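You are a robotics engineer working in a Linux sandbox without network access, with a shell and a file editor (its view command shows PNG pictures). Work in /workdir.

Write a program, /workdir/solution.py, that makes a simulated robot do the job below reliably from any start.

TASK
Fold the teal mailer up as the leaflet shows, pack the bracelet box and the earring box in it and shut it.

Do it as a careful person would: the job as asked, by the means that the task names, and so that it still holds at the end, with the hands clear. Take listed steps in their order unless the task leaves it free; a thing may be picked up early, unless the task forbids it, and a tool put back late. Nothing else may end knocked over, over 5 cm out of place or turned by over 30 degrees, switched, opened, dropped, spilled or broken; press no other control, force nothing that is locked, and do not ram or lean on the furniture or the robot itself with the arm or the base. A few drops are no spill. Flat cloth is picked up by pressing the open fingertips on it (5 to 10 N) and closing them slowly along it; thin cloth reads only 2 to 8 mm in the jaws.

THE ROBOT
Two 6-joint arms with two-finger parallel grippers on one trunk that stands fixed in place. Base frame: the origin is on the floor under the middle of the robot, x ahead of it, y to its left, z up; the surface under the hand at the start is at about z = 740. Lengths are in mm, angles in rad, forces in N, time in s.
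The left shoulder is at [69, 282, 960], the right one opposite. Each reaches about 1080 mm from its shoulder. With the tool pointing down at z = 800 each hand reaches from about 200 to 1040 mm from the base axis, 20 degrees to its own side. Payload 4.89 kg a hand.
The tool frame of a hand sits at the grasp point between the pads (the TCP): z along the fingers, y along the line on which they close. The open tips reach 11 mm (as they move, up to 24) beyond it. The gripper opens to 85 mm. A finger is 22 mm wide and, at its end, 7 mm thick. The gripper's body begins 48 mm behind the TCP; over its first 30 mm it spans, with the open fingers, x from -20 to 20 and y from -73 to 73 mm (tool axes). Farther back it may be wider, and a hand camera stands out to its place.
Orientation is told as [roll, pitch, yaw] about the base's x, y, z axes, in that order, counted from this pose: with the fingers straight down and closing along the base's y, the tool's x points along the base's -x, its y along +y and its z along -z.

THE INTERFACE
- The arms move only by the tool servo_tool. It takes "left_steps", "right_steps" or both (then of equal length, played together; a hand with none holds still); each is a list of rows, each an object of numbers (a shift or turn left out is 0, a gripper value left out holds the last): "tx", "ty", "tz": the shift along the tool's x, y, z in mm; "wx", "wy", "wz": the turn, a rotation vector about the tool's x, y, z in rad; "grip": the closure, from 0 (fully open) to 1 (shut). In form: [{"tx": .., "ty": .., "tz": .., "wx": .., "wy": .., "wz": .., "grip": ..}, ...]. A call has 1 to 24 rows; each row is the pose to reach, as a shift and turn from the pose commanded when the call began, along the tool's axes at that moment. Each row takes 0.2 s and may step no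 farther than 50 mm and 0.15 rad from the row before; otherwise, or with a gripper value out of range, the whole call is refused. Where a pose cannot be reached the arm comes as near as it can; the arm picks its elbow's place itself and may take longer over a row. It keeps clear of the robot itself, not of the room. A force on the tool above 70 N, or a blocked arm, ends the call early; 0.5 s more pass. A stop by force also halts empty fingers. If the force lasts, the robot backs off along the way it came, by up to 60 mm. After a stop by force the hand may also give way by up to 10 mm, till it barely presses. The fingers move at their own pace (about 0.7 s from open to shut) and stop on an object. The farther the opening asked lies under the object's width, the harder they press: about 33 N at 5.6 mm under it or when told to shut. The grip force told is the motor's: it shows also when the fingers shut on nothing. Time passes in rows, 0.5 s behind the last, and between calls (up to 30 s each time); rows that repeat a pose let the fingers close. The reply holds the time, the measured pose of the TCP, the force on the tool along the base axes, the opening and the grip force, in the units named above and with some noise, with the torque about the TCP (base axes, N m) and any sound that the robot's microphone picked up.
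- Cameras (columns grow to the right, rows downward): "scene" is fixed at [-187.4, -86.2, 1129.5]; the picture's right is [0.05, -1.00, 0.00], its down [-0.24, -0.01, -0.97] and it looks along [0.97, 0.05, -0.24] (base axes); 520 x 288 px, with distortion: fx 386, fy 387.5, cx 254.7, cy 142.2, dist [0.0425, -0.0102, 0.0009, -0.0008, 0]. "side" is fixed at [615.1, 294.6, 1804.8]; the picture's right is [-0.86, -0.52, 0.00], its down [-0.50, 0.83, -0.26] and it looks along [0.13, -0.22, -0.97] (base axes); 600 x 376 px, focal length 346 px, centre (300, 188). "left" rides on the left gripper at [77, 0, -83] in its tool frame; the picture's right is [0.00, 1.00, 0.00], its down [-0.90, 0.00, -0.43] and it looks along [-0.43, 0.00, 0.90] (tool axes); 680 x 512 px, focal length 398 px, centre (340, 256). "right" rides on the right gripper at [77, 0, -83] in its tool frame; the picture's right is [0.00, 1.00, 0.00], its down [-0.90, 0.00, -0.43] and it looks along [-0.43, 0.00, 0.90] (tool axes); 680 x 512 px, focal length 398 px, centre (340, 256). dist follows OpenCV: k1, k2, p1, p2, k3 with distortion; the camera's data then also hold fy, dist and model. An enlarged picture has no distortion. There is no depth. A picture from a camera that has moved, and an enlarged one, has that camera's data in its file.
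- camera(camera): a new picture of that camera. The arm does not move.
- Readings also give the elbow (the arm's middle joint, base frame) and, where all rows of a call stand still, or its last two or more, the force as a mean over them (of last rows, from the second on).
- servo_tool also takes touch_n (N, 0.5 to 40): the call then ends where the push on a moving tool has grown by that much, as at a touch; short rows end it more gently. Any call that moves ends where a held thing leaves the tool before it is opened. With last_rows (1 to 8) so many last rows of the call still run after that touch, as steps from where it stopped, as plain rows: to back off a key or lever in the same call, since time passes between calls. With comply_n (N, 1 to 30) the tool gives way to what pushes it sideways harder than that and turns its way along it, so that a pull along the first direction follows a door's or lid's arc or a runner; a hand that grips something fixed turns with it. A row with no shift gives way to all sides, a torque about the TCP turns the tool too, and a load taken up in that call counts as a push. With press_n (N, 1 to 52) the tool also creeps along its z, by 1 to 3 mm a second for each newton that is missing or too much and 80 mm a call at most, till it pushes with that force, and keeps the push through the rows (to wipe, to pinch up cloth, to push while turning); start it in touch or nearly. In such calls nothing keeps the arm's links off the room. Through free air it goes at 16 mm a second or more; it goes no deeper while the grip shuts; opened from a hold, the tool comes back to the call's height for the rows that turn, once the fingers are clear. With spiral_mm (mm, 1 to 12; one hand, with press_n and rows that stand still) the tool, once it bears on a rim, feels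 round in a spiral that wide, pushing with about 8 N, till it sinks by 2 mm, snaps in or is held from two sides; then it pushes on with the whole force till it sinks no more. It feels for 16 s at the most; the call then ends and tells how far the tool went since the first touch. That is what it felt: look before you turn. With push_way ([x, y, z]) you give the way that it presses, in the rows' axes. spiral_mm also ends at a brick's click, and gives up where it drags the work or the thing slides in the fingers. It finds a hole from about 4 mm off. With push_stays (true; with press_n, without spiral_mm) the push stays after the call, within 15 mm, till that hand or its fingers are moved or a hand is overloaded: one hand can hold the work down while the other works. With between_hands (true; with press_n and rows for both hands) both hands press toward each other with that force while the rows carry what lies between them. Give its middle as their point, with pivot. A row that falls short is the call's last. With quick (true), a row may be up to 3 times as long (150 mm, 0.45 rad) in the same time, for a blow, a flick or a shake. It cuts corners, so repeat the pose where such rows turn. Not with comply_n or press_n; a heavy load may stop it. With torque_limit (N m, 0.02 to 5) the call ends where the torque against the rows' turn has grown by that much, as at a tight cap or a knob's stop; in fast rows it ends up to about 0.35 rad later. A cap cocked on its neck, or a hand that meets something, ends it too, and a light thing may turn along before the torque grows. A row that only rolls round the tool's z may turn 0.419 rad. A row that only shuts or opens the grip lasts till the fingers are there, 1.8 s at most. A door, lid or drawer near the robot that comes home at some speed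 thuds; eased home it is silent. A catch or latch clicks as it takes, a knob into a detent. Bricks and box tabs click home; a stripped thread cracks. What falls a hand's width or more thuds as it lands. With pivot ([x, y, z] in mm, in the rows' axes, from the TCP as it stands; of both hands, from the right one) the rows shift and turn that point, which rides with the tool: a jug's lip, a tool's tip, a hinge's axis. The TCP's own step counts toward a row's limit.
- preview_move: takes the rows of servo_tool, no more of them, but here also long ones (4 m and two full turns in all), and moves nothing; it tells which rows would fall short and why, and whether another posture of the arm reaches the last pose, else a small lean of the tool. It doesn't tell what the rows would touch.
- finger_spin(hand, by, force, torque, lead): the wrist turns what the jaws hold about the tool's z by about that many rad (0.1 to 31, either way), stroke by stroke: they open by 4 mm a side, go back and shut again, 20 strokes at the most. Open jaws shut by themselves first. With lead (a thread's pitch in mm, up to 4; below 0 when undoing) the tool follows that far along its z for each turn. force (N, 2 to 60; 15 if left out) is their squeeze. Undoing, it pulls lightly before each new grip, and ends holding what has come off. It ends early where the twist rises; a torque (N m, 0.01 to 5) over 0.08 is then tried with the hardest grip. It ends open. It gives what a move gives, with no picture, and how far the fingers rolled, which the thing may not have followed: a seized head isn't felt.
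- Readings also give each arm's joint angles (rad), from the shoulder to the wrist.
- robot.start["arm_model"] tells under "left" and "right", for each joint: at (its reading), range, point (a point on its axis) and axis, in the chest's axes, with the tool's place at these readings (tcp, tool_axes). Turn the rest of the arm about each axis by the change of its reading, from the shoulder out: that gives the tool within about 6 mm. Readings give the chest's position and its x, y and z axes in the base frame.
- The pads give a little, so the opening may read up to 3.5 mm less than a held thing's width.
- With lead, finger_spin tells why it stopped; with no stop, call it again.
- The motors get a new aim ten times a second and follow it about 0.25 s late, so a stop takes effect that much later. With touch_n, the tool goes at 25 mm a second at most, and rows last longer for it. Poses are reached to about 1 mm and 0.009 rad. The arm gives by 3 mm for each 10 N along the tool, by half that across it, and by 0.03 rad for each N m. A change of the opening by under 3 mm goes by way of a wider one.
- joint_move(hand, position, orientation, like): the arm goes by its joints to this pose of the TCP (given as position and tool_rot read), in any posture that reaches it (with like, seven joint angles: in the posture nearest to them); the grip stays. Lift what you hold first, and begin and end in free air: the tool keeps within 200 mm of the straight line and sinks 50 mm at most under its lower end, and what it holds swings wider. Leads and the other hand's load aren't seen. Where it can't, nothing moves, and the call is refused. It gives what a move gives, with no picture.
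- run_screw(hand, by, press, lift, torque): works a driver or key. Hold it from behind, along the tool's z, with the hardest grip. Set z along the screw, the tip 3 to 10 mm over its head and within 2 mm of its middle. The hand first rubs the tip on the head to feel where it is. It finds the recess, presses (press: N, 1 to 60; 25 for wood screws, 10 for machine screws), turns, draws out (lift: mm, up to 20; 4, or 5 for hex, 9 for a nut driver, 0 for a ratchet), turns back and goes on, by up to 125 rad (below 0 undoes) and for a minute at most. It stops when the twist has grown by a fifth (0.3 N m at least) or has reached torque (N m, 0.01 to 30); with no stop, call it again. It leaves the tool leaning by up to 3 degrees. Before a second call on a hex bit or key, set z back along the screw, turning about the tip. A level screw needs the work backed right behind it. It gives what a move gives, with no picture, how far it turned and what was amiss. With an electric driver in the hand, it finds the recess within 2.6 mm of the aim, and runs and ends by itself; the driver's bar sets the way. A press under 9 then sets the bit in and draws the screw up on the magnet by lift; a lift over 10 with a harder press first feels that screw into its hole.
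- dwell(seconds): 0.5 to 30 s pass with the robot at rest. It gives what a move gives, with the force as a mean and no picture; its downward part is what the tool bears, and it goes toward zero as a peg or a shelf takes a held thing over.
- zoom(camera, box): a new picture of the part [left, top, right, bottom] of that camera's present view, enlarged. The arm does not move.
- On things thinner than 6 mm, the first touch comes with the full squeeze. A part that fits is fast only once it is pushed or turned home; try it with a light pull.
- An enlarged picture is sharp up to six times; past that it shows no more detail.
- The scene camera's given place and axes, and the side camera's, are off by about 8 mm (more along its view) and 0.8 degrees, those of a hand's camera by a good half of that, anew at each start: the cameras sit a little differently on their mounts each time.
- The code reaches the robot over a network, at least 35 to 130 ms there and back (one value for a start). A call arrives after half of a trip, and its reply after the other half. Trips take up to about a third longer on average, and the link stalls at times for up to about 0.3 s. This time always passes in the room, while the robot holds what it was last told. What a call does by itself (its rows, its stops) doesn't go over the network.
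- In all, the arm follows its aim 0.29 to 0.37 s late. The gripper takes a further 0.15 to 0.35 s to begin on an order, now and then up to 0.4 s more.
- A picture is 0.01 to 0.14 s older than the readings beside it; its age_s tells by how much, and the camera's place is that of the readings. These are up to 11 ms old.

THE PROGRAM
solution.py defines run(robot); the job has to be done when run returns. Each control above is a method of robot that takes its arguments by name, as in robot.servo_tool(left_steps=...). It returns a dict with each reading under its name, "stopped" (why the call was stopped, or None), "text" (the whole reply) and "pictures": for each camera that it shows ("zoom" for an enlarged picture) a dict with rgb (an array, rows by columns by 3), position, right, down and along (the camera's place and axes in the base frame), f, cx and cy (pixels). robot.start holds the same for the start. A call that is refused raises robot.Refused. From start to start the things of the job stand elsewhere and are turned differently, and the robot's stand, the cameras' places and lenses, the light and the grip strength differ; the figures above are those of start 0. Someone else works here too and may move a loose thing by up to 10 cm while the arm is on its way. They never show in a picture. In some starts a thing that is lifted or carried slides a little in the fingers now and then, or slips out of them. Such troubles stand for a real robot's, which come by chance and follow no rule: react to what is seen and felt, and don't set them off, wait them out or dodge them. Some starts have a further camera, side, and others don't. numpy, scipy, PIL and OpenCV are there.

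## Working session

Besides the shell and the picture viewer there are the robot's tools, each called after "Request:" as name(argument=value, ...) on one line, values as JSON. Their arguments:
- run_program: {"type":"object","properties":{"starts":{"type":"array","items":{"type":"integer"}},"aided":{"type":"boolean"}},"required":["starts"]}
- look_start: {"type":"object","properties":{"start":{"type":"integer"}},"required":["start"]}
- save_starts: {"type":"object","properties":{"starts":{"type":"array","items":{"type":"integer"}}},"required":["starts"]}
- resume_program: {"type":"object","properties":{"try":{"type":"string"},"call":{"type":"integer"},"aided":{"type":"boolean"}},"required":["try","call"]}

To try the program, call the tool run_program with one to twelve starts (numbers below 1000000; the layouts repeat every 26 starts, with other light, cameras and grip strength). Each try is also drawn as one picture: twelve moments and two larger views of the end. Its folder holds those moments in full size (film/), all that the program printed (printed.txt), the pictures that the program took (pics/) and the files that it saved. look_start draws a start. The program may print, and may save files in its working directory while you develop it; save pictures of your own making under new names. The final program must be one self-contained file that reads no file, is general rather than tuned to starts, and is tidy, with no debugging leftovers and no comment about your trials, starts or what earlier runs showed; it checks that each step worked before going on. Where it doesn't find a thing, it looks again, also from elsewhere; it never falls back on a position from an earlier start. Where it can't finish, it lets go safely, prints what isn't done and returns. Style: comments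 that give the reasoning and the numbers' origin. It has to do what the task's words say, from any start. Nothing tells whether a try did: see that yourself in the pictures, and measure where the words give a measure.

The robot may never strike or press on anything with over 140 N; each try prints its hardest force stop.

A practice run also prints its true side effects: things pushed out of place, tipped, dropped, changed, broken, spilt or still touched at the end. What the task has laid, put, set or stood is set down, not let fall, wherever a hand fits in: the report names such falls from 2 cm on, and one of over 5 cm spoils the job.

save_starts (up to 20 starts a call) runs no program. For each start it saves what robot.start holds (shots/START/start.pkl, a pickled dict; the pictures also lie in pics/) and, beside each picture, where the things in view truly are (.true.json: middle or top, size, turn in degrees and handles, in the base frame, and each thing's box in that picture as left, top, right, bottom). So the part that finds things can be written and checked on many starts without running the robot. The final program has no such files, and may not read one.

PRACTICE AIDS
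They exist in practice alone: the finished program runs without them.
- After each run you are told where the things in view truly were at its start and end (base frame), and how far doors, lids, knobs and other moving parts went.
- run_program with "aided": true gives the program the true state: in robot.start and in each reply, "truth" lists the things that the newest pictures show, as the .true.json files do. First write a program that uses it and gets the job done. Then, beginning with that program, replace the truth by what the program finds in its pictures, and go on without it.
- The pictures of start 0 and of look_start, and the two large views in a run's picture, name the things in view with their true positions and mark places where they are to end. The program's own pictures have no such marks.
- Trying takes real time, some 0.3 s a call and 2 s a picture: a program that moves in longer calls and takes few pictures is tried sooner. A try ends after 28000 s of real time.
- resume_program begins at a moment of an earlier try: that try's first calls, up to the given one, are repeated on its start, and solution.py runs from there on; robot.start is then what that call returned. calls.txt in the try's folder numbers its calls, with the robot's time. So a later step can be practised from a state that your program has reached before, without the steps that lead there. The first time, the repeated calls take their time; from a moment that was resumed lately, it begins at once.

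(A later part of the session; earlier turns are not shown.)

```bash
cd /workdir && wc -l src/*.py dev/*.py && cat src/a_geometry.py
```

```text
   226 src/a_geometry.py
   189 src/b_motion.py
   215 src/c_vision.py
    65 src/d_seeing.py
    97 src/d_site.py
   267 src/e_fold.py
   131 src/f_place.py
    95 src/g_pack.py
    72 dev/devkit.py
    23 dev/e1.py
    20 dev/e2.py
    17 dev/fitc.py
    16 dev/geom.py
    89 dev/lib0.py
     8 dev/mk.py
    17 dev/mklay.py
   279 dev/mock.py
    13 dev/mont.py
    21 dev/p1.py
    18 dev/p2.py
    18 dev/rect.py
    21 dev/run.py
    14 dev/s1.py
     4 dev/see.py
    26 dev/src.py
    19 dev/summ.py
    24 dev/t1.py
    15 dev/t2.py
    13 dev/t3.py
    13 dev/top.py
     6 dev/v1.py
    18 dev/v2.py
    23 dev/v3.py
    10 dev/v4.py
  2102 total
import re

import cv2
import numpy as np
from scipy import ndimage
from scipy.optimize import least_squares
from scipy.spatial.transform import Rotation

# ----------------------------------------------------------------------------
# Poses. Lengths are in mm and angles in degrees; a pose is a 4 x 4 matrix.
# ----------------------------------------------------------------------------
X, Y, Z = np.eye(3)
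HANDS = ('left', 'right')
SIDE = {'left': -1, 'right': 1}             # sign of the mailer's x on that hand's side
OTHER = {'left': 'right', 'right': 'left'}


class Failed(Exception):
    """A step did not work; the text says which."""


def unit(v):
    v = np.asarray(v, float)
    return v / np.linalg.norm(v, axis=-1, keepdims=True)


def sin(degrees):
    return np.sin(np.radians(degrees))


def cos(degrees):
    return np.cos(np.radians(degrees))


def wrap(degrees, period=360):
    return (degrees + period / 2) % period - period / 2


def turn(axis, degrees):
    x, y, z = unit(axis)
    K = np.array([[0, -z, y], [z, 0, -x], [-y, x, 0]])
    return np.eye(3) + sin(degrees) * K + (1 - cos(degrees)) * K @ K


def pose(R=np.eye(3), p=(0, 0, 0)):
    T = np.eye(4)
    T[:3, :3], T[:3, 3] = R, p
    return T


def inverse(T):
    return pose(T[:3, :3].T, -T[:3, :3].T @ T[:3, 3])


def apply(T, points):
    return np.asarray(points, float) @ T[:3, :3].T + T[:3, 3]


def shifted(T, by):
    return pose(T[:3, :3], T[:3, 3] + by)


def swing(point, axis, degrees):
    """The motion that turns about the line through a point."""
    R = turn(axis, degrees)
    return pose(R, point - R @ point)


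def flat_pose(x, y, yaw, z=0.0):
    return pose(turn(Z, yaw), (x, y, z))


def yaw_of(T):
    return np.degrees(np.arctan2(T[1, 0], T[0, 0]))


def rotvec(R):
    return Rotation.from_matrix(R).as_rotvec()


def blend(A, B, part):
    """The pose that part of the way from A to B."""
    R = Rotation.from_rotvec(part * rotvec(A[:3, :3].T @ B[:3, :3])).as_matrix()
    return pose(A[:3, :3] @ R, A[:3, 3] + part * (B[:3, 3] - A[:3, 3]))


def steps(start, end, longest):
    """Even steps from start (left out) to end."""
    count = max(1, int(np.ceil(abs(end - start) / longest)))
    return np.linspace(start, end, count + 1)[1:]


# ----------------------------------------------------------------------------
# The mailer. Its frame lies on the desk under the middle of its floor, with x
# to the right, y toward the lid and z up. The outlines are the die-cut's,
# measured on the flat blank. Creases lie in the middle of the 3 mm card; each
# is at 0 when flat and at 90 in the shut box.
# ----------------------------------------------------------------------------
CARD = 3.0
MID = CARD / 2
HALF_X, HALF_Y = 98.2, 61.5                 # creases round the floor
EAR_X, TOP_X, INNER_X, EDGE_X = 94.8, 161.2, 168.1, 228.0
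FRONT_Y, LID_Y, TUCK_Y, END_Y = -124.0, 124.5, 244.1, 300.0
WING_X = 87.0
RIM = TOP_X - HALF_X + CARD                 # height of the finished side walls


def both_sides(right_half):
    return right_half + [(-x, y) for x, y in right_half[::-1]]


def die_cut():
    """name: (parent, point on the crease, axis that folds it inward, outline)."""
    panels = {
        'floor': (None, (0, 0), X, both_sides([(HALF_X, -HALF_Y), (HALF_X, HALF_Y)])),
        'front wall': ('floor', (0, -HALF_Y), -X, both_sides([(EAR_X, FRONT_Y), (EAR_X, -HALF_Y)])),
        'back wall': ('floor', (0, HALF_Y), X, both_sides([(EAR_X, HALF_Y), (EAR_X, LID_Y)])),
        'lid': ('back wall', (0, LID_Y), X, both_sides([(WING_X, LID_Y), (WING_X, TUCK_Y)])),
        'tuck flap': ('lid', (0, TUCK_Y), X, both_sides(
            [(82, TUCK_Y), (82, 280), (79.3, 290), (72, 297.3), (62, END_Y)])),
    }
    ear = [(EAR_X, 65.2), (148, 65.2), (151.9, 69), (151.9, 105.6), (127.5, 120), (EAR_X, 122.5)]
    wing = [(WING_X, 127.2), (96.6, 129.3), (105.2, 133.8), (113.4, 140), (122, 149.6),
            (130.9, 162), (140.3, 177.8), (140.3, 218.7), (WING_X, 237.2)]
    for side, s in SIDE.items():
        for name, parent, outline in (
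                ('front ear', 'front wall', [(x, -y) for x, y in ear[::-1]]),
                ('back ear', 'back wall', ear),
                ('lid wing', 'lid', wing),
                ('outer wall', 'floor',
                 [(HALF_X, -62.2), (TOP_X, -62.2), (TOP_X, 62.2), (HALF_X, 62.2)]),
                ('wall top', side + ' outer wall',
                 [(TOP_X, -58.7), (INNER_X, -58.7), (INNER_X, 58.7), (TOP_X, 58.7)]),
                ('inner wall', side + ' wall top',
                 [(INNER_X, -58.7), (EDGE_X, -55.7), (EDGE_X, 55.7), (INNER_X, 58.7)])):
            panels[f'{side} {name}'] = (parent, (s * outline[0][0], 0), -s * Y,
                                        [(s * x, y) for x, y in outline[::s]])
    return {name: (parent, np.r_[point, MID], axis, np.array([(x, y, MID) for x, y in outline]))
            for name, (parent, point, axis, outline) in panels.items()}


PANELS = die_cut()
BLANK = [outline for *_, outline in PANELS.values()]


def fold(angles):
    """For each panel, the motion from its place in the flat blank to its folded place."""
    placed = {None: np.eye(4)}
    for name, (parent, point, axis, _) in PANELS.items():
        angle = angles.get(name, 0)
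        placed[name] = placed[parent] @ swing(point, axis, angle) if angle else placed[parent]
    return placed


# ----------------------------------------------------------------------------
# The arms: a turning base, two links and three wrist joints. They keep the
# posture they start in (elbow up), so the joints follow in closed form.
# ----------------------------------------------------------------------------
class Arm:
    RADII = np.array([25, 45, 42, 32, 55, 55, 58, 45, 45, 50, 60])

    def __init__(self, model, chest):
        points, axes = np.array(model['point']) + chest, np.array(model['axis'])
        across = axes[1]

        def in_plane(v):
            return np.linalg.norm(v - across * (v @ across))

        self.base = points[0]
        self.upper, self.fore = in_plane(points[3] - points[1]), in_plane(points[4] - points[3])
        self.knuckle = abs((points[6] - points[5]) @ axes[5])
        self.aside = (points[6] - points[0]) @ across
        self.tool = abs((np.array(model['tcp']) + chest - points[5]) @ axes[6])
        self.ranges = np.degrees(model['range'])

    def solve(self, T):
        """The posture for a stack of tool poses: a dict of arrays."""
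        along = T[..., :3, 2]
        wrist = T[..., :3, 3] - self.tool * along
        d = wrist - self.base
        far = np.maximum(np.hypot(d[..., 0], d[..., 1]), abs(self.aside) + 1)
        heading = np.arctan2(d[..., 1], d[..., 0]) - np.arcsin(self.aside / far)
        out = np.stack([np.cos(heading), np.sin(heading), 0 * heading], -1)
        across = np.cross(Z, out)
        link = np.cross(along, across)
        upright = np.linalg.norm(link, axis=-1)        # 0 where two wrist axes fall in line
        link /= np.maximum(upright, 1e-6)[..., None]
        end = d - self.knuckle * link
        u, v = (end * out).sum(-1), end[..., 2]
        span = np.hypot(u, v)
        rise = np.arctan2(v, u) + np.arccos(np.clip(
            (span ** 2 + self.upper ** 2 - self.fore ** 2) / (2 * span * self.upper), -1, 1))
        camera_side = -T[..., :3, 0]
        roll = np.arctan2((np.cross(link, camera_side) * along).sum(-1), (link * camera_side).sum(-1))
        return {'slack': self.upper + self.fore - span, 'span': span, 'far': far, 'upright': upright,
                'roll': np.degrees(roll), 'wrist': wrist, 'link': link, 'across': across,
                'elbow': self.base + self.upper * (np.cos(rise)[..., None] * out
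                                                   + np.sin(rise)[..., None] * Z)}

    def balls(self, T):
        """Centres of balls that enclose the hand, the wrist and the forearm."""
        q = self.solve(T)
        knuckle = q['wrist'] - self.knuckle * q['link']
        joint = knuckle - self.aside * q['across']
        hand = [T[..., :3, :3] @ p + T[..., :3, 3] for p in (-15 * Z, -80 * Z, -160 * Z, 80 * X - 96 * Z)]
        return np.stack(hand + [q['wrist'], knuckle]
                        + [joint + (q['elbow'] - joint) * k / 4 for k in range(5)], -2)

    def margin(self, T):
        """How far tool poses are from what the arm cannot do; a degree counts as 2 mm."""
        q = self.solve(T)
        return np.min([q['slack'], q['span'] - 160, 2 * (self.ranges[-1, 1] - np.abs(q['roll'])),
                       200 * (q['upright'] - 0.3)], 0)

    def give(self, T):
        """How far the fingertips yield to a force, as a matrix in mm/N. The data sheet
        gives the tool's part; the joints' parts (rad per kN m) come from pressing on a desk."""
        q, along = self.solve(T), T[:3, 2]
        joints = ((0.36, Z, self.base), (0.33, q['across'], self.base), (0.1, q['across'], q['elbow']),
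                  (1.4, q['across'], q['wrist'] - self.knuckle * q['link']),
                  (0.2, q['link'], q['wrist']))
        give = 0.24 * np.eye(3) + 0.08 * np.outer(along, along)
        for soft, axis, point in joints:
            lever = np.cross(axis, apply(T, 24 * Z) - point) / 1000
            give += soft * np.outer(lever, lever)
        return give
```

```bash
cd /workdir && cat src/b_motion.py src/c_vision.py
```

```text
# ----------------------------------------------------------------------------
# Moving the hands. A "spot" tells where a hand is in seven numbers: the point
# between its fingertips, how far its wrist leans toward +x and toward +y, the
# bearing of its camera, and its opening. Paths run straight in these numbers,
# so a wrist never rolls the wrong way round.
# ----------------------------------------------------------------------------
DESK = 740.0
PAD_WIDE, PAD_THICK, FULL_OPEN = 22.0, 7.5, 85.0
FAST, EASY, SLOW = 45, 20, 9                # mm a row, which lasts 0.2 s
ROW_TURN, CALL_ROWS = 0.14, 24              # just inside servo_tool's limits


def finger_length(opening):
    """The tips swing out from 11 to 24 mm past the TCP on links 57.5 mm long."""
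    return np.sqrt(57.5 ** 2 - (opening / 2 - 5.6) ** 2) - 33.1


def spot(tip, lean=(0, 0), camera=-90, opening=0):
    return np.r_[tip, lean, camera, opening].astype(float)


def moved(s, by=(0, 0, 0), opening=None):
    return np.r_[s[:3] + by, s[3:6], s[6] if opening is None else opening]


def at_height(s, z):
    return moved(s, (0, 0, z - s[2]))


def tool_axes(lean, camera):
    leaning = Rotation.from_rotvec(np.radians([-lean[1], lean[0], 0])).as_matrix()
    return leaning @ turn(Z, camera) @ np.diag([1.0, -1.0, -1.0])


def tool_pose(s):
    R = tool_axes(s[3:5], s[5])
    return pose(R, s[:3] - R[:, 2] * finger_length(s[6]))


def carried(frame, s):
    """A spot given in a level frame, told in that frame's parent."""
    return np.r_[apply(frame, s[:3]), frame[:2, :2] @ s[3:5], s[5] + yaw_of(frame), s[6]]


def touching(point, normal, lean=(0, 0), camera=-90):
    """The spot where the shut fingertips rest on a surface with this normal."""
    R = tool_axes(lean, camera)
    gap = PAD_WIDE / 2 * abs(R[:, 0] @ normal) + PAD_THICK * abs(R[:, 1] @ normal)
    return spot(point + gap * np.asarray(normal), lean, camera)


class Hands:
    """Plays paths of spots, and keeps track of the pose that the robot was last told."""

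    def __init__(self, robot):
        self.robot, self.reading = robot, robot.start
        chest = np.array(robot.start['chest position'])
        self.arms = {h: Arm(robot.start['arm_model'][h], chest) for h in HANDS}
        self.told = {h: self.measured(h) for h in HANDS}
        self.opening = {h: min(FULL_OPEN, self.width(h)) for h in HANDS}
        self.guessed = set()
        self.heard = ''

    def measured(self, hand):
        R = Rotation.from_euler('xyz', self.reading[hand + '_tool_rot']).as_matrix()
        return pose(R @ np.diag([-1.0, 1.0, -1.0]), self.reading[hand + '_position'])

    def force(self, hand):
        return np.array(self.reading.get(hand + '_mean force', self.reading[hand + '_ft_force']))

    def width(self, hand):
        return self.reading[hand + '_grip_width']

    def tip(self, hand, frame):
        """Where the fingertips really are."""
        return apply(inverse(frame) @ self.measured(hand), Z * finger_length(self.width(hand)))

    def spot(self, hand, frame=np.eye(4)):
        """The spot that the hand was last sent to."""
        T, opening = self.told[hand], self.opening[hand]
        up = -T[:3, 2]
        lean = np.degrees(up[:2] / np.sinc(np.arccos(min(1.0, up[2])) / np.pi))
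        side = tool_axes(lean, 0).T @ T[:3, 0]
        # The wrist's end stop lies where the camera points away from the arm's base.
        across = self.arms[hand].solve(T)['across']
        middle = np.degrees(np.arctan2(-across[0], across[1])) - 180
        camera = middle + wrap(np.degrees(np.arctan2(-side[1], side[0])) - middle)
        s = carried(inverse(frame), spot(apply(T, Z * finger_length(opening)), lean, 0, opening))
        s[5] = camera - yaw_of(frame)
        return s

    def rows(self, hand, spots, pace):
        rows, last = [], self.spot(hand)
        for s in spots:
            count = 0
            while True:
                count += 1
                part = [last + (s - last) * k / count for k in range(count + 1)]
                poses = np.array([tool_pose(p) for p in part])
                turns = rotvec(poses[:-1, :3, :3].transpose(0, 2, 1) @ poses[1:, :3, :3])
                over = max(np.linalg.norm(np.diff(poses[:, :3, 3], axis=0), axis=1).max() / pace,
                           np.linalg.norm(turns, axis=1).max() / ROW_TURN,
                           np.radians(abs(s[5] - last[5])) / count / ROW_TURN)
                if over <= 1:
                    break
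                count = max(count, int(count * over))
            rows += [(T, p[6]) for T, p in zip(poses[1:], part[1:])]
            last = s
        return rows

    def go(self, frame, paths, pace=FAST, rest=0, carrying=False):
        """Plays a list of spots for one hand or both; True if what is carried was lost.

        A spot may come as (spot, pace). rest adds rows that stand still at the end.
        """
        rows = {}
        for hand, path in paths.items():
            told, opening, rows[hand] = self.told[hand], self.opening[hand], []
            for item in path:
                s, own_pace = item if isinstance(item, tuple) else (item, pace)
                rows[hand] += self.rows(hand, [carried(frame, s)], own_pace)
                self.told[hand], self.opening[hand] = rows[hand][-1]
            self.told[hand], self.opening[hand] = told, opening
        count, done = max(map(len, rows.values())) + rest, 0
        while done < count:
            part, before = range(done, min(count, done + CALL_ROWS)), dict(self.told)
            stopped = self.call({h: [r[min(k, len(r) - 1)] for k in part] for h, r in rows.items()})
            done = part.stop
            if stopped and 'left the tool' in stopped:
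                if carrying:
                    return True
                # Card that slides between the fingers counts as dropped. That also resets
                # the other hand's aim, so both take up their paths again.
                reached = part.start + int(re.search(r'row (\d+)', stopped)[1]) - 1
                for h in HANDS:
                    r = rows.get(h, [(before[h], self.opening[h])])
                    r = r[min(reached, len(r) - 1):]
                    rows[h] = [(blend(self.told[h], r[0][0], k / 3), self.opening[h]) for k in (1, 2)] + r
                count, done = max(map(len, rows.values())) + rest, 0
            elif stopped:
                raise Failed(f'a move was stopped ({stopped})')
        return False

    def call(self, rows):
        arguments = {}
        for hand, part in rows.items():
            arguments[hand + '_steps'] = []
            for k, (T, opening) in enumerate(part):
                D = inverse(self.told[hand]) @ T
                row = dict(zip(('tx', 'ty', 'tz', 'wx', 'wy', 'wz'),
                               map(float, np.r_[D[:3, 3], rotvec(D[:3, :3])])))
                # A change under 3 mm would go by way of a wider opening, so they are saved up.
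                change = abs(opening - self.opening[hand])
                ahead = max([abs(o - opening) for _, o in part[k:k + 4]])
                if change > 0.1 and ahead < 0.1 or min(change, ahead) > 6:
                    row['grip'] = float(np.clip(1 - opening / FULL_OPEN, 0, 1))
                    self.opening[hand] = opening
                arguments[hand + '_steps'].append(row)
        self.reading = self.robot.servo_tool(**arguments)
        text, stopped = self.reading['text'], self.reading['stopped']
        self.heard += text
        short = 'short by' in text or 'out of reach' in text
        for hand, part in rows.items():
            self.told[hand] = part[-1][0]
        self.guessed.update(HANDS if stopped else rows if short else ())
        for hand in list(self.guessed):
            # The robot has changed its aim by itself: it lies where the hand would be unloaded.
            T, F = self.measured(hand), self.force(hand)
            if np.linalg.norm(F) < 2:
                self.guessed.remove(hand)
                self.told[hand] = T
            elif stopped or short:
                self.told[hand] = shifted(T, -self.arms[hand].give(T) @ F)
        if short:
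            raise Failed('a hand could not get to where it was needed')
        return stopped

    def loaded(self, frame, hand, s, push):
        """The spot to aim for, so that fingertips which are stopped at s push with a force."""
        R = frame[:3, :3]
        return moved(s, R.T @ self.arms[hand].give(tool_pose(carried(frame, s))) @ R @ push)

    def apart(self, poses):
        """The gap between the two arms, for a stack of tool poses of each."""
        left, right = (self.arms[hand].balls(poses[hand]) for hand in HANDS)
        gaps = np.linalg.norm(left[..., None, :] - right[..., None, :, :], axis=-1)
        return (gaps - Arm.RADII - Arm.RADII[:, None]).min((-1, -2))


# ----------------------------------------------------------------------------
# Pictures. Colours are told by the ratios of their channels, which hardly
# change with the light.
# ----------------------------------------------------------------------------
CELL = 5.0                                  # mm to a cell of the desk's map
MAP_X, MAP_Y = np.arange(0, 1400, CELL), np.arange(-900, 1050, CELL)
MAP = np.stack(np.meshgrid(MAP_X, MAP_Y, [DESK], indexing='ij'), -1)[:, :, 0]


class View:
    def __init__(self, picture, hand=None, error=np.zeros(8)):
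        self.hand, self.rgb = hand, np.asarray(picture['rgb'], np.float32)
        u, _, v = np.linalg.svd(np.c_[picture['right'], picture['down'], picture['along']])
        self.nominal = pose(u @ v, picture['position'])
        self.focal = np.array([picture['f'], picture.get('fy', picture['f'])])
        self.centre = np.array([picture['cx'], picture['cy']]) - 0.5
        self.correct(error)

    def correct(self, error):
        """error: the camera's shift and turn on its mount, and the tilt of the whole hand."""
        turned, tilted = Rotation.from_rotvec(np.radians([error[3:6], [*error[6:], 0]])).as_matrix()
        self.pose = pose(tilted @ self.nominal[:3, :3] @ turned, apply(self.nominal, error[:3]))

    def pixels(self, points):
        p = apply(inverse(self.pose), points)
        return self.centre + self.focal * p[..., :2] / np.maximum(p[..., 2:], 1e-3)

    def depth(self, points):
        return (points - self.pose[:3, 3]) @ self.pose[:3, 2]

    def shows(self, pixels, margin=2):
        return ((pixels > margin) & (pixels < np.array(self.rgb.shape[1::-1]) - 1 - margin)).all(-1)

    def at(self, pixels, image=None):
        """The colours at a 2-D array of pixels; black outside the picture."""
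        return cv2.remap(self.rgb if image is None else image,
                         np.clip(pixels, -9, 9999).astype(np.float32), None, cv2.INTER_LINEAR)


def tints(rgb):
    """Green over red and blue over green, as logarithms, and the brightness."""
    r, g, b = np.moveaxis(np.log(rgb + 6), -1, 0)
    return g - r, b - g, rgb.max(-1)


def is_teal(rgb):
    green, blue, bright = tints(rgb)
    return (green > 0.22) & (blue < 0.3 * green) & (bright > 20)


def is_brown(rgb):
    green, blue, bright = tints(rgb)
    return (green < -0.08) & (blue < -0.1) & (green + blue < -0.35) & (bright > 60)


def rectangle(left, right, front, back):
    return np.array([(right, front, 0), (right, back, 0), (left, back, 0), (left, front, 0)], float)


def drawn(outlines, T, grid):
    """1 in the cells of a map that lie within the outlines, when these are placed at T."""
    image, cell = np.zeros(grid.shape[:2], np.float32), grid[1, 0, 0] - grid[0, 0, 0]
    for outline in outlines:
        corners = (apply(T, outline) - grid[0, 0])[:, 1::-1] / cell
        cv2.fillPoly(image, [np.int32(corners * 16)], 1, shift=4)
    return image


def search(grid, layers, yaws):
    """Slides outlines over maps. Each layer is (map, outlines); the result is the pose at which
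    the outlines cover the greatest sum of their maps, and that sum in mm2."""
    cell = grid[1, 0, 0] - grid[0, 0, 0]
    n = int(max(np.linalg.norm(o, axis=1).max() for _, outlines in layers for o in outlines) / cell) + 1
    near = np.stack(np.meshgrid(*[np.arange(-n, n + 1) * cell] * 2, [0], indexing='ij'), -1)[:, :, 0]
    best = (-np.inf,)
    for yaw in yaws:
        score = sum(cv2.filter2D(np.float32(values), -1, drawn(outlines, flat_pose(0, 0, yaw), near),
                                 borderType=cv2.BORDER_CONSTANT) for values, outlines in layers)
        i = np.unravel_index(score.argmax(), score.shape)
        best = max(best, (score[i], *grid[i][:2], yaw))
    return flat_pose(*best[1:], DESK), best[0] * cell ** 2


def search_blank(views):
    """The flat blank's rough pose, and the part of it that was seen as teal."""
    grid = MAP[::2, ::2]
    seen = [view.at(view.pixels(grid)) for view in views]
    votes = sum(is_teal(rgb) * 1.0 - is_brown(rgb) for rgb in seen).clip(-1, 1)
    blank, area = search(grid, [(votes, BLANK)], range(0, 360, 4))
    return blank, area / sum(cv2.contourArea(np.float32(outline[:, :2])) for outline in BLANK)


def edge_points(outline, spacing):
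    """Points along an outline that runs anticlockwise, and the outward direction at each."""
    points, outward = [], []
    for a, b in zip(outline, np.roll(outline, -1, 0)):
        count = max(1, int(np.linalg.norm(b - a) / spacing))
        points += [a + (b - a) * (k + 0.5) / count for k in range(count)]
        outward += [np.cross(unit(b - a), Z)] * count
    return np.array(points), np.array(outward)


EDGES = {name: edge_points(panel[3], 5) for name, panel in PANELS.items()}


def faces_toward(view, mailer, angles):
    """For each panel, the motion that takes its outline to the face that the camera sees."""
    faces = {}
    for name, T in fold(angles).items():
        if name:
            T = mailer @ T
            faces[name] = shifted(T, MID * T[:3, 2] * np.sign(apply(inverse(T), view.pose[:3, 3])[2]))
    return faces


def silhouette(view, faces):
    mask = np.zeros(view.rgb.shape[:2], np.uint8)
    for name, T in faces.items():
        points = apply(T, np.r_[PANELS[name][3], EDGES[name][0]])
        points = points[view.depth(points) > 15]
        if len(points):
            cv2.fillConvexPoly(mask, cv2.convexHull(np.int32(view.pixels(points) * 8)), 1, shift=3)
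    return mask


def match_outline(view, mailer, angles, reach):
    """Looks for the end of the teal within reach (mm) of the expected outline. For each point
    of the outline in view: its panel, its place, the direction across the line of sight in
    which it was searched, and how far out the edge was found (nan if not)."""
    faces = faces_toward(view, mailer, angles)
    names, points, normals = [], [], []
    for name, T in faces.items():
        p, outward = apply(T, EDGES[name][0]), EDGES[name][1] @ T[:3, :3].T
        sight = unit(p - view.pose[:3, 3])
        facing = sight @ T[:3, 2]
        normal = unit(np.cross(np.cross(T[:3, 2], outward), sight)) * np.sign(facing)[:, None]
        keep = (np.abs(facing) > 0.2) & (view.depth(p) > 40) & view.shows(view.pixels(p), 8)
        names, points, normals = names + [name] * keep.sum(), points + [p[keep]], normals + [normal[keep]]
    names, points, normals = np.array(names), np.concatenate(points), np.concatenate(normals)
    if not len(names):
        return names, points, normals, np.zeros(0)
    pixel = view.depth(points) / view.focal[0]
    offsets = np.maximum(pixel, reach / 16)[:, None] * np.arange(-20, 21)
    lines = view.pixels(points[:, None] + offsets[..., None] * normals[:, None])
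    covered = view.at(lines, silhouette(view, faces))
    rgb = view.at(lines)
    # The black grippers hide the outline in places; their edges do not count.
    teal, lit = is_teal(rgb), rgb.max(-1) > 65
    keep = covered[:, 16:18].all(1) & ~covered[:, 22:26].any(1) & (teal | lit)[:, [15, 25]].all(1)
    drop = -np.gradient(rgb[..., 1] - rgb[..., 0], axis=1).clip(None, 0)
    edge = np.roll(teal, 3, 1) & np.roll(lit & ~teal, -3, 1) & (np.abs(offsets) <= reach)
    best = (drop * edge * (1.3 - np.abs(offsets) / reach)).argmax(1)
    weight = drop ** 2 * (np.abs(np.arange(41) - best[:, None]) <= 2) + 1e-9
    found = np.where(edge.any(1), (weight * offsets).sum(1) / weight.sum(1), np.nan)
    return names[keep], points[keep], normals[keep], found[keep]


def hangs_on(name, crease):
    return name is not None and (name == crease or hangs_on(PANELS[name][0], crease))


def fit_outline(views, mailer, angles, reaches, errors=None):
    """Fits the mailer's pose and its bent creases to the pictures, and the mounts of the hand
    cameras too if they are given. The last result is the part of the outline that fits."""
    creases, expected, angles = list(angles), np.array(list(angles.values()), float), dict(angles)
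    first = 3 + len(creases)
    spread = np.r_[30, 30, 10, [10] * len(creases), [4, 4, 9, 0.5, 0.5, 0.5, 0.2, 0.2] * 2 * bool(errors)]
    total, degree = np.zeros(len(spread)), np.radians(1)
    for reach in reaches:
        rows, misses, noise, placed = [], [], [], fold(angles)
        for view in views:
            names, points, normals, found = match_outline(view, mailer, angles, reach)
            J = np.zeros((len(found), len(spread)))
            J[:, :2], J[:, 2] = normals[:, :2], degree * np.cross(points - mailer[:3, 3], normals)[:, 2]
            for k, crease in enumerate(creases):
                T, (_, point, axis, _) = mailer @ placed[crease], PANELS[crease]
                moves = np.isin(names, [name for name in PANELS if hangs_on(name, crease)])
                J[:, 3 + k] = degree * moves * (np.cross(points - apply(T, point), normals) @ T[:3, :3] @ axis)
            if errors:
                k, R = first + 8 * HANDS.index(view.hand), view.pose[:3, :3]
                lever = degree * np.cross(points - view.pose[:3, 3], normals)
                J[:, k:k + 8] = -np.c_[normals @ R, lever @ R, lever[:, :2]]
            rows, misses = rows + [J], misses + [found]
        J, misses = np.concatenate(rows), np.concatenate(misses)
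        J, miss, step = J[np.isfinite(misses)], misses[np.isfinite(misses)], 0 * total
        for scale in reach / np.array([1, 2, 4, 6]):
            # Points on one edge share their errors, so each counts as if it were 2 mm off.
            weighted = J.T / (1 + ((miss - J @ step) / scale) ** 2) ** 2 / max(2, reach / 2) ** 2
            step = np.linalg.solve(weighted @ J + np.diag(spread ** -2.0), weighted @ miss - total / spread ** 2)
        total += step
        mailer = flat_pose(*(mailer[:2, 3] + step[:2]), yaw_of(mailer) + step[2], DESK)
        angles = dict(zip(creases, expected + total[3:first]))
        if errors:
            errors.update(zip(HANDS, total[first:].reshape(2, 8)))
            for view in views:
                view.correct(errors[view.hand])
    return mailer, angles, (np.abs(miss - J @ step) < 2).sum() / max(len(misses), 40)


def guesses(views, mailer, angles):
    """Where a mailer that has been pushed away may be: for each turn, the shift that puts
    the most of it on teal."""
    placed = fold(angles)
    points = np.concatenate([apply(placed[name], 0.85 * EDGES[name][0][::5] + 0.15 * panel[3].mean(0))
                             for name, panel in PANELS.items()])
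    shifts = np.mgrid[-120:121:12, -120:121:12, :1].reshape(3, -1).T
    found = []
    for yaw in range(-45, 46, 9):
        turned = mailer @ flat_pose(0, 0, yaw)
        seen = [view.at(view.pixels(apply(turned, points) + shifts[:, None])) for view in views]
        score = sum(is_teal(rgb).sum(1) - 3 * is_brown(rgb).sum(1) for rgb in seen)
        found.append((score.max(), yaw, shifted(turned, shifts[score.argmax()])))
    return [T for *_, T in sorted(found)[-4:]]
```

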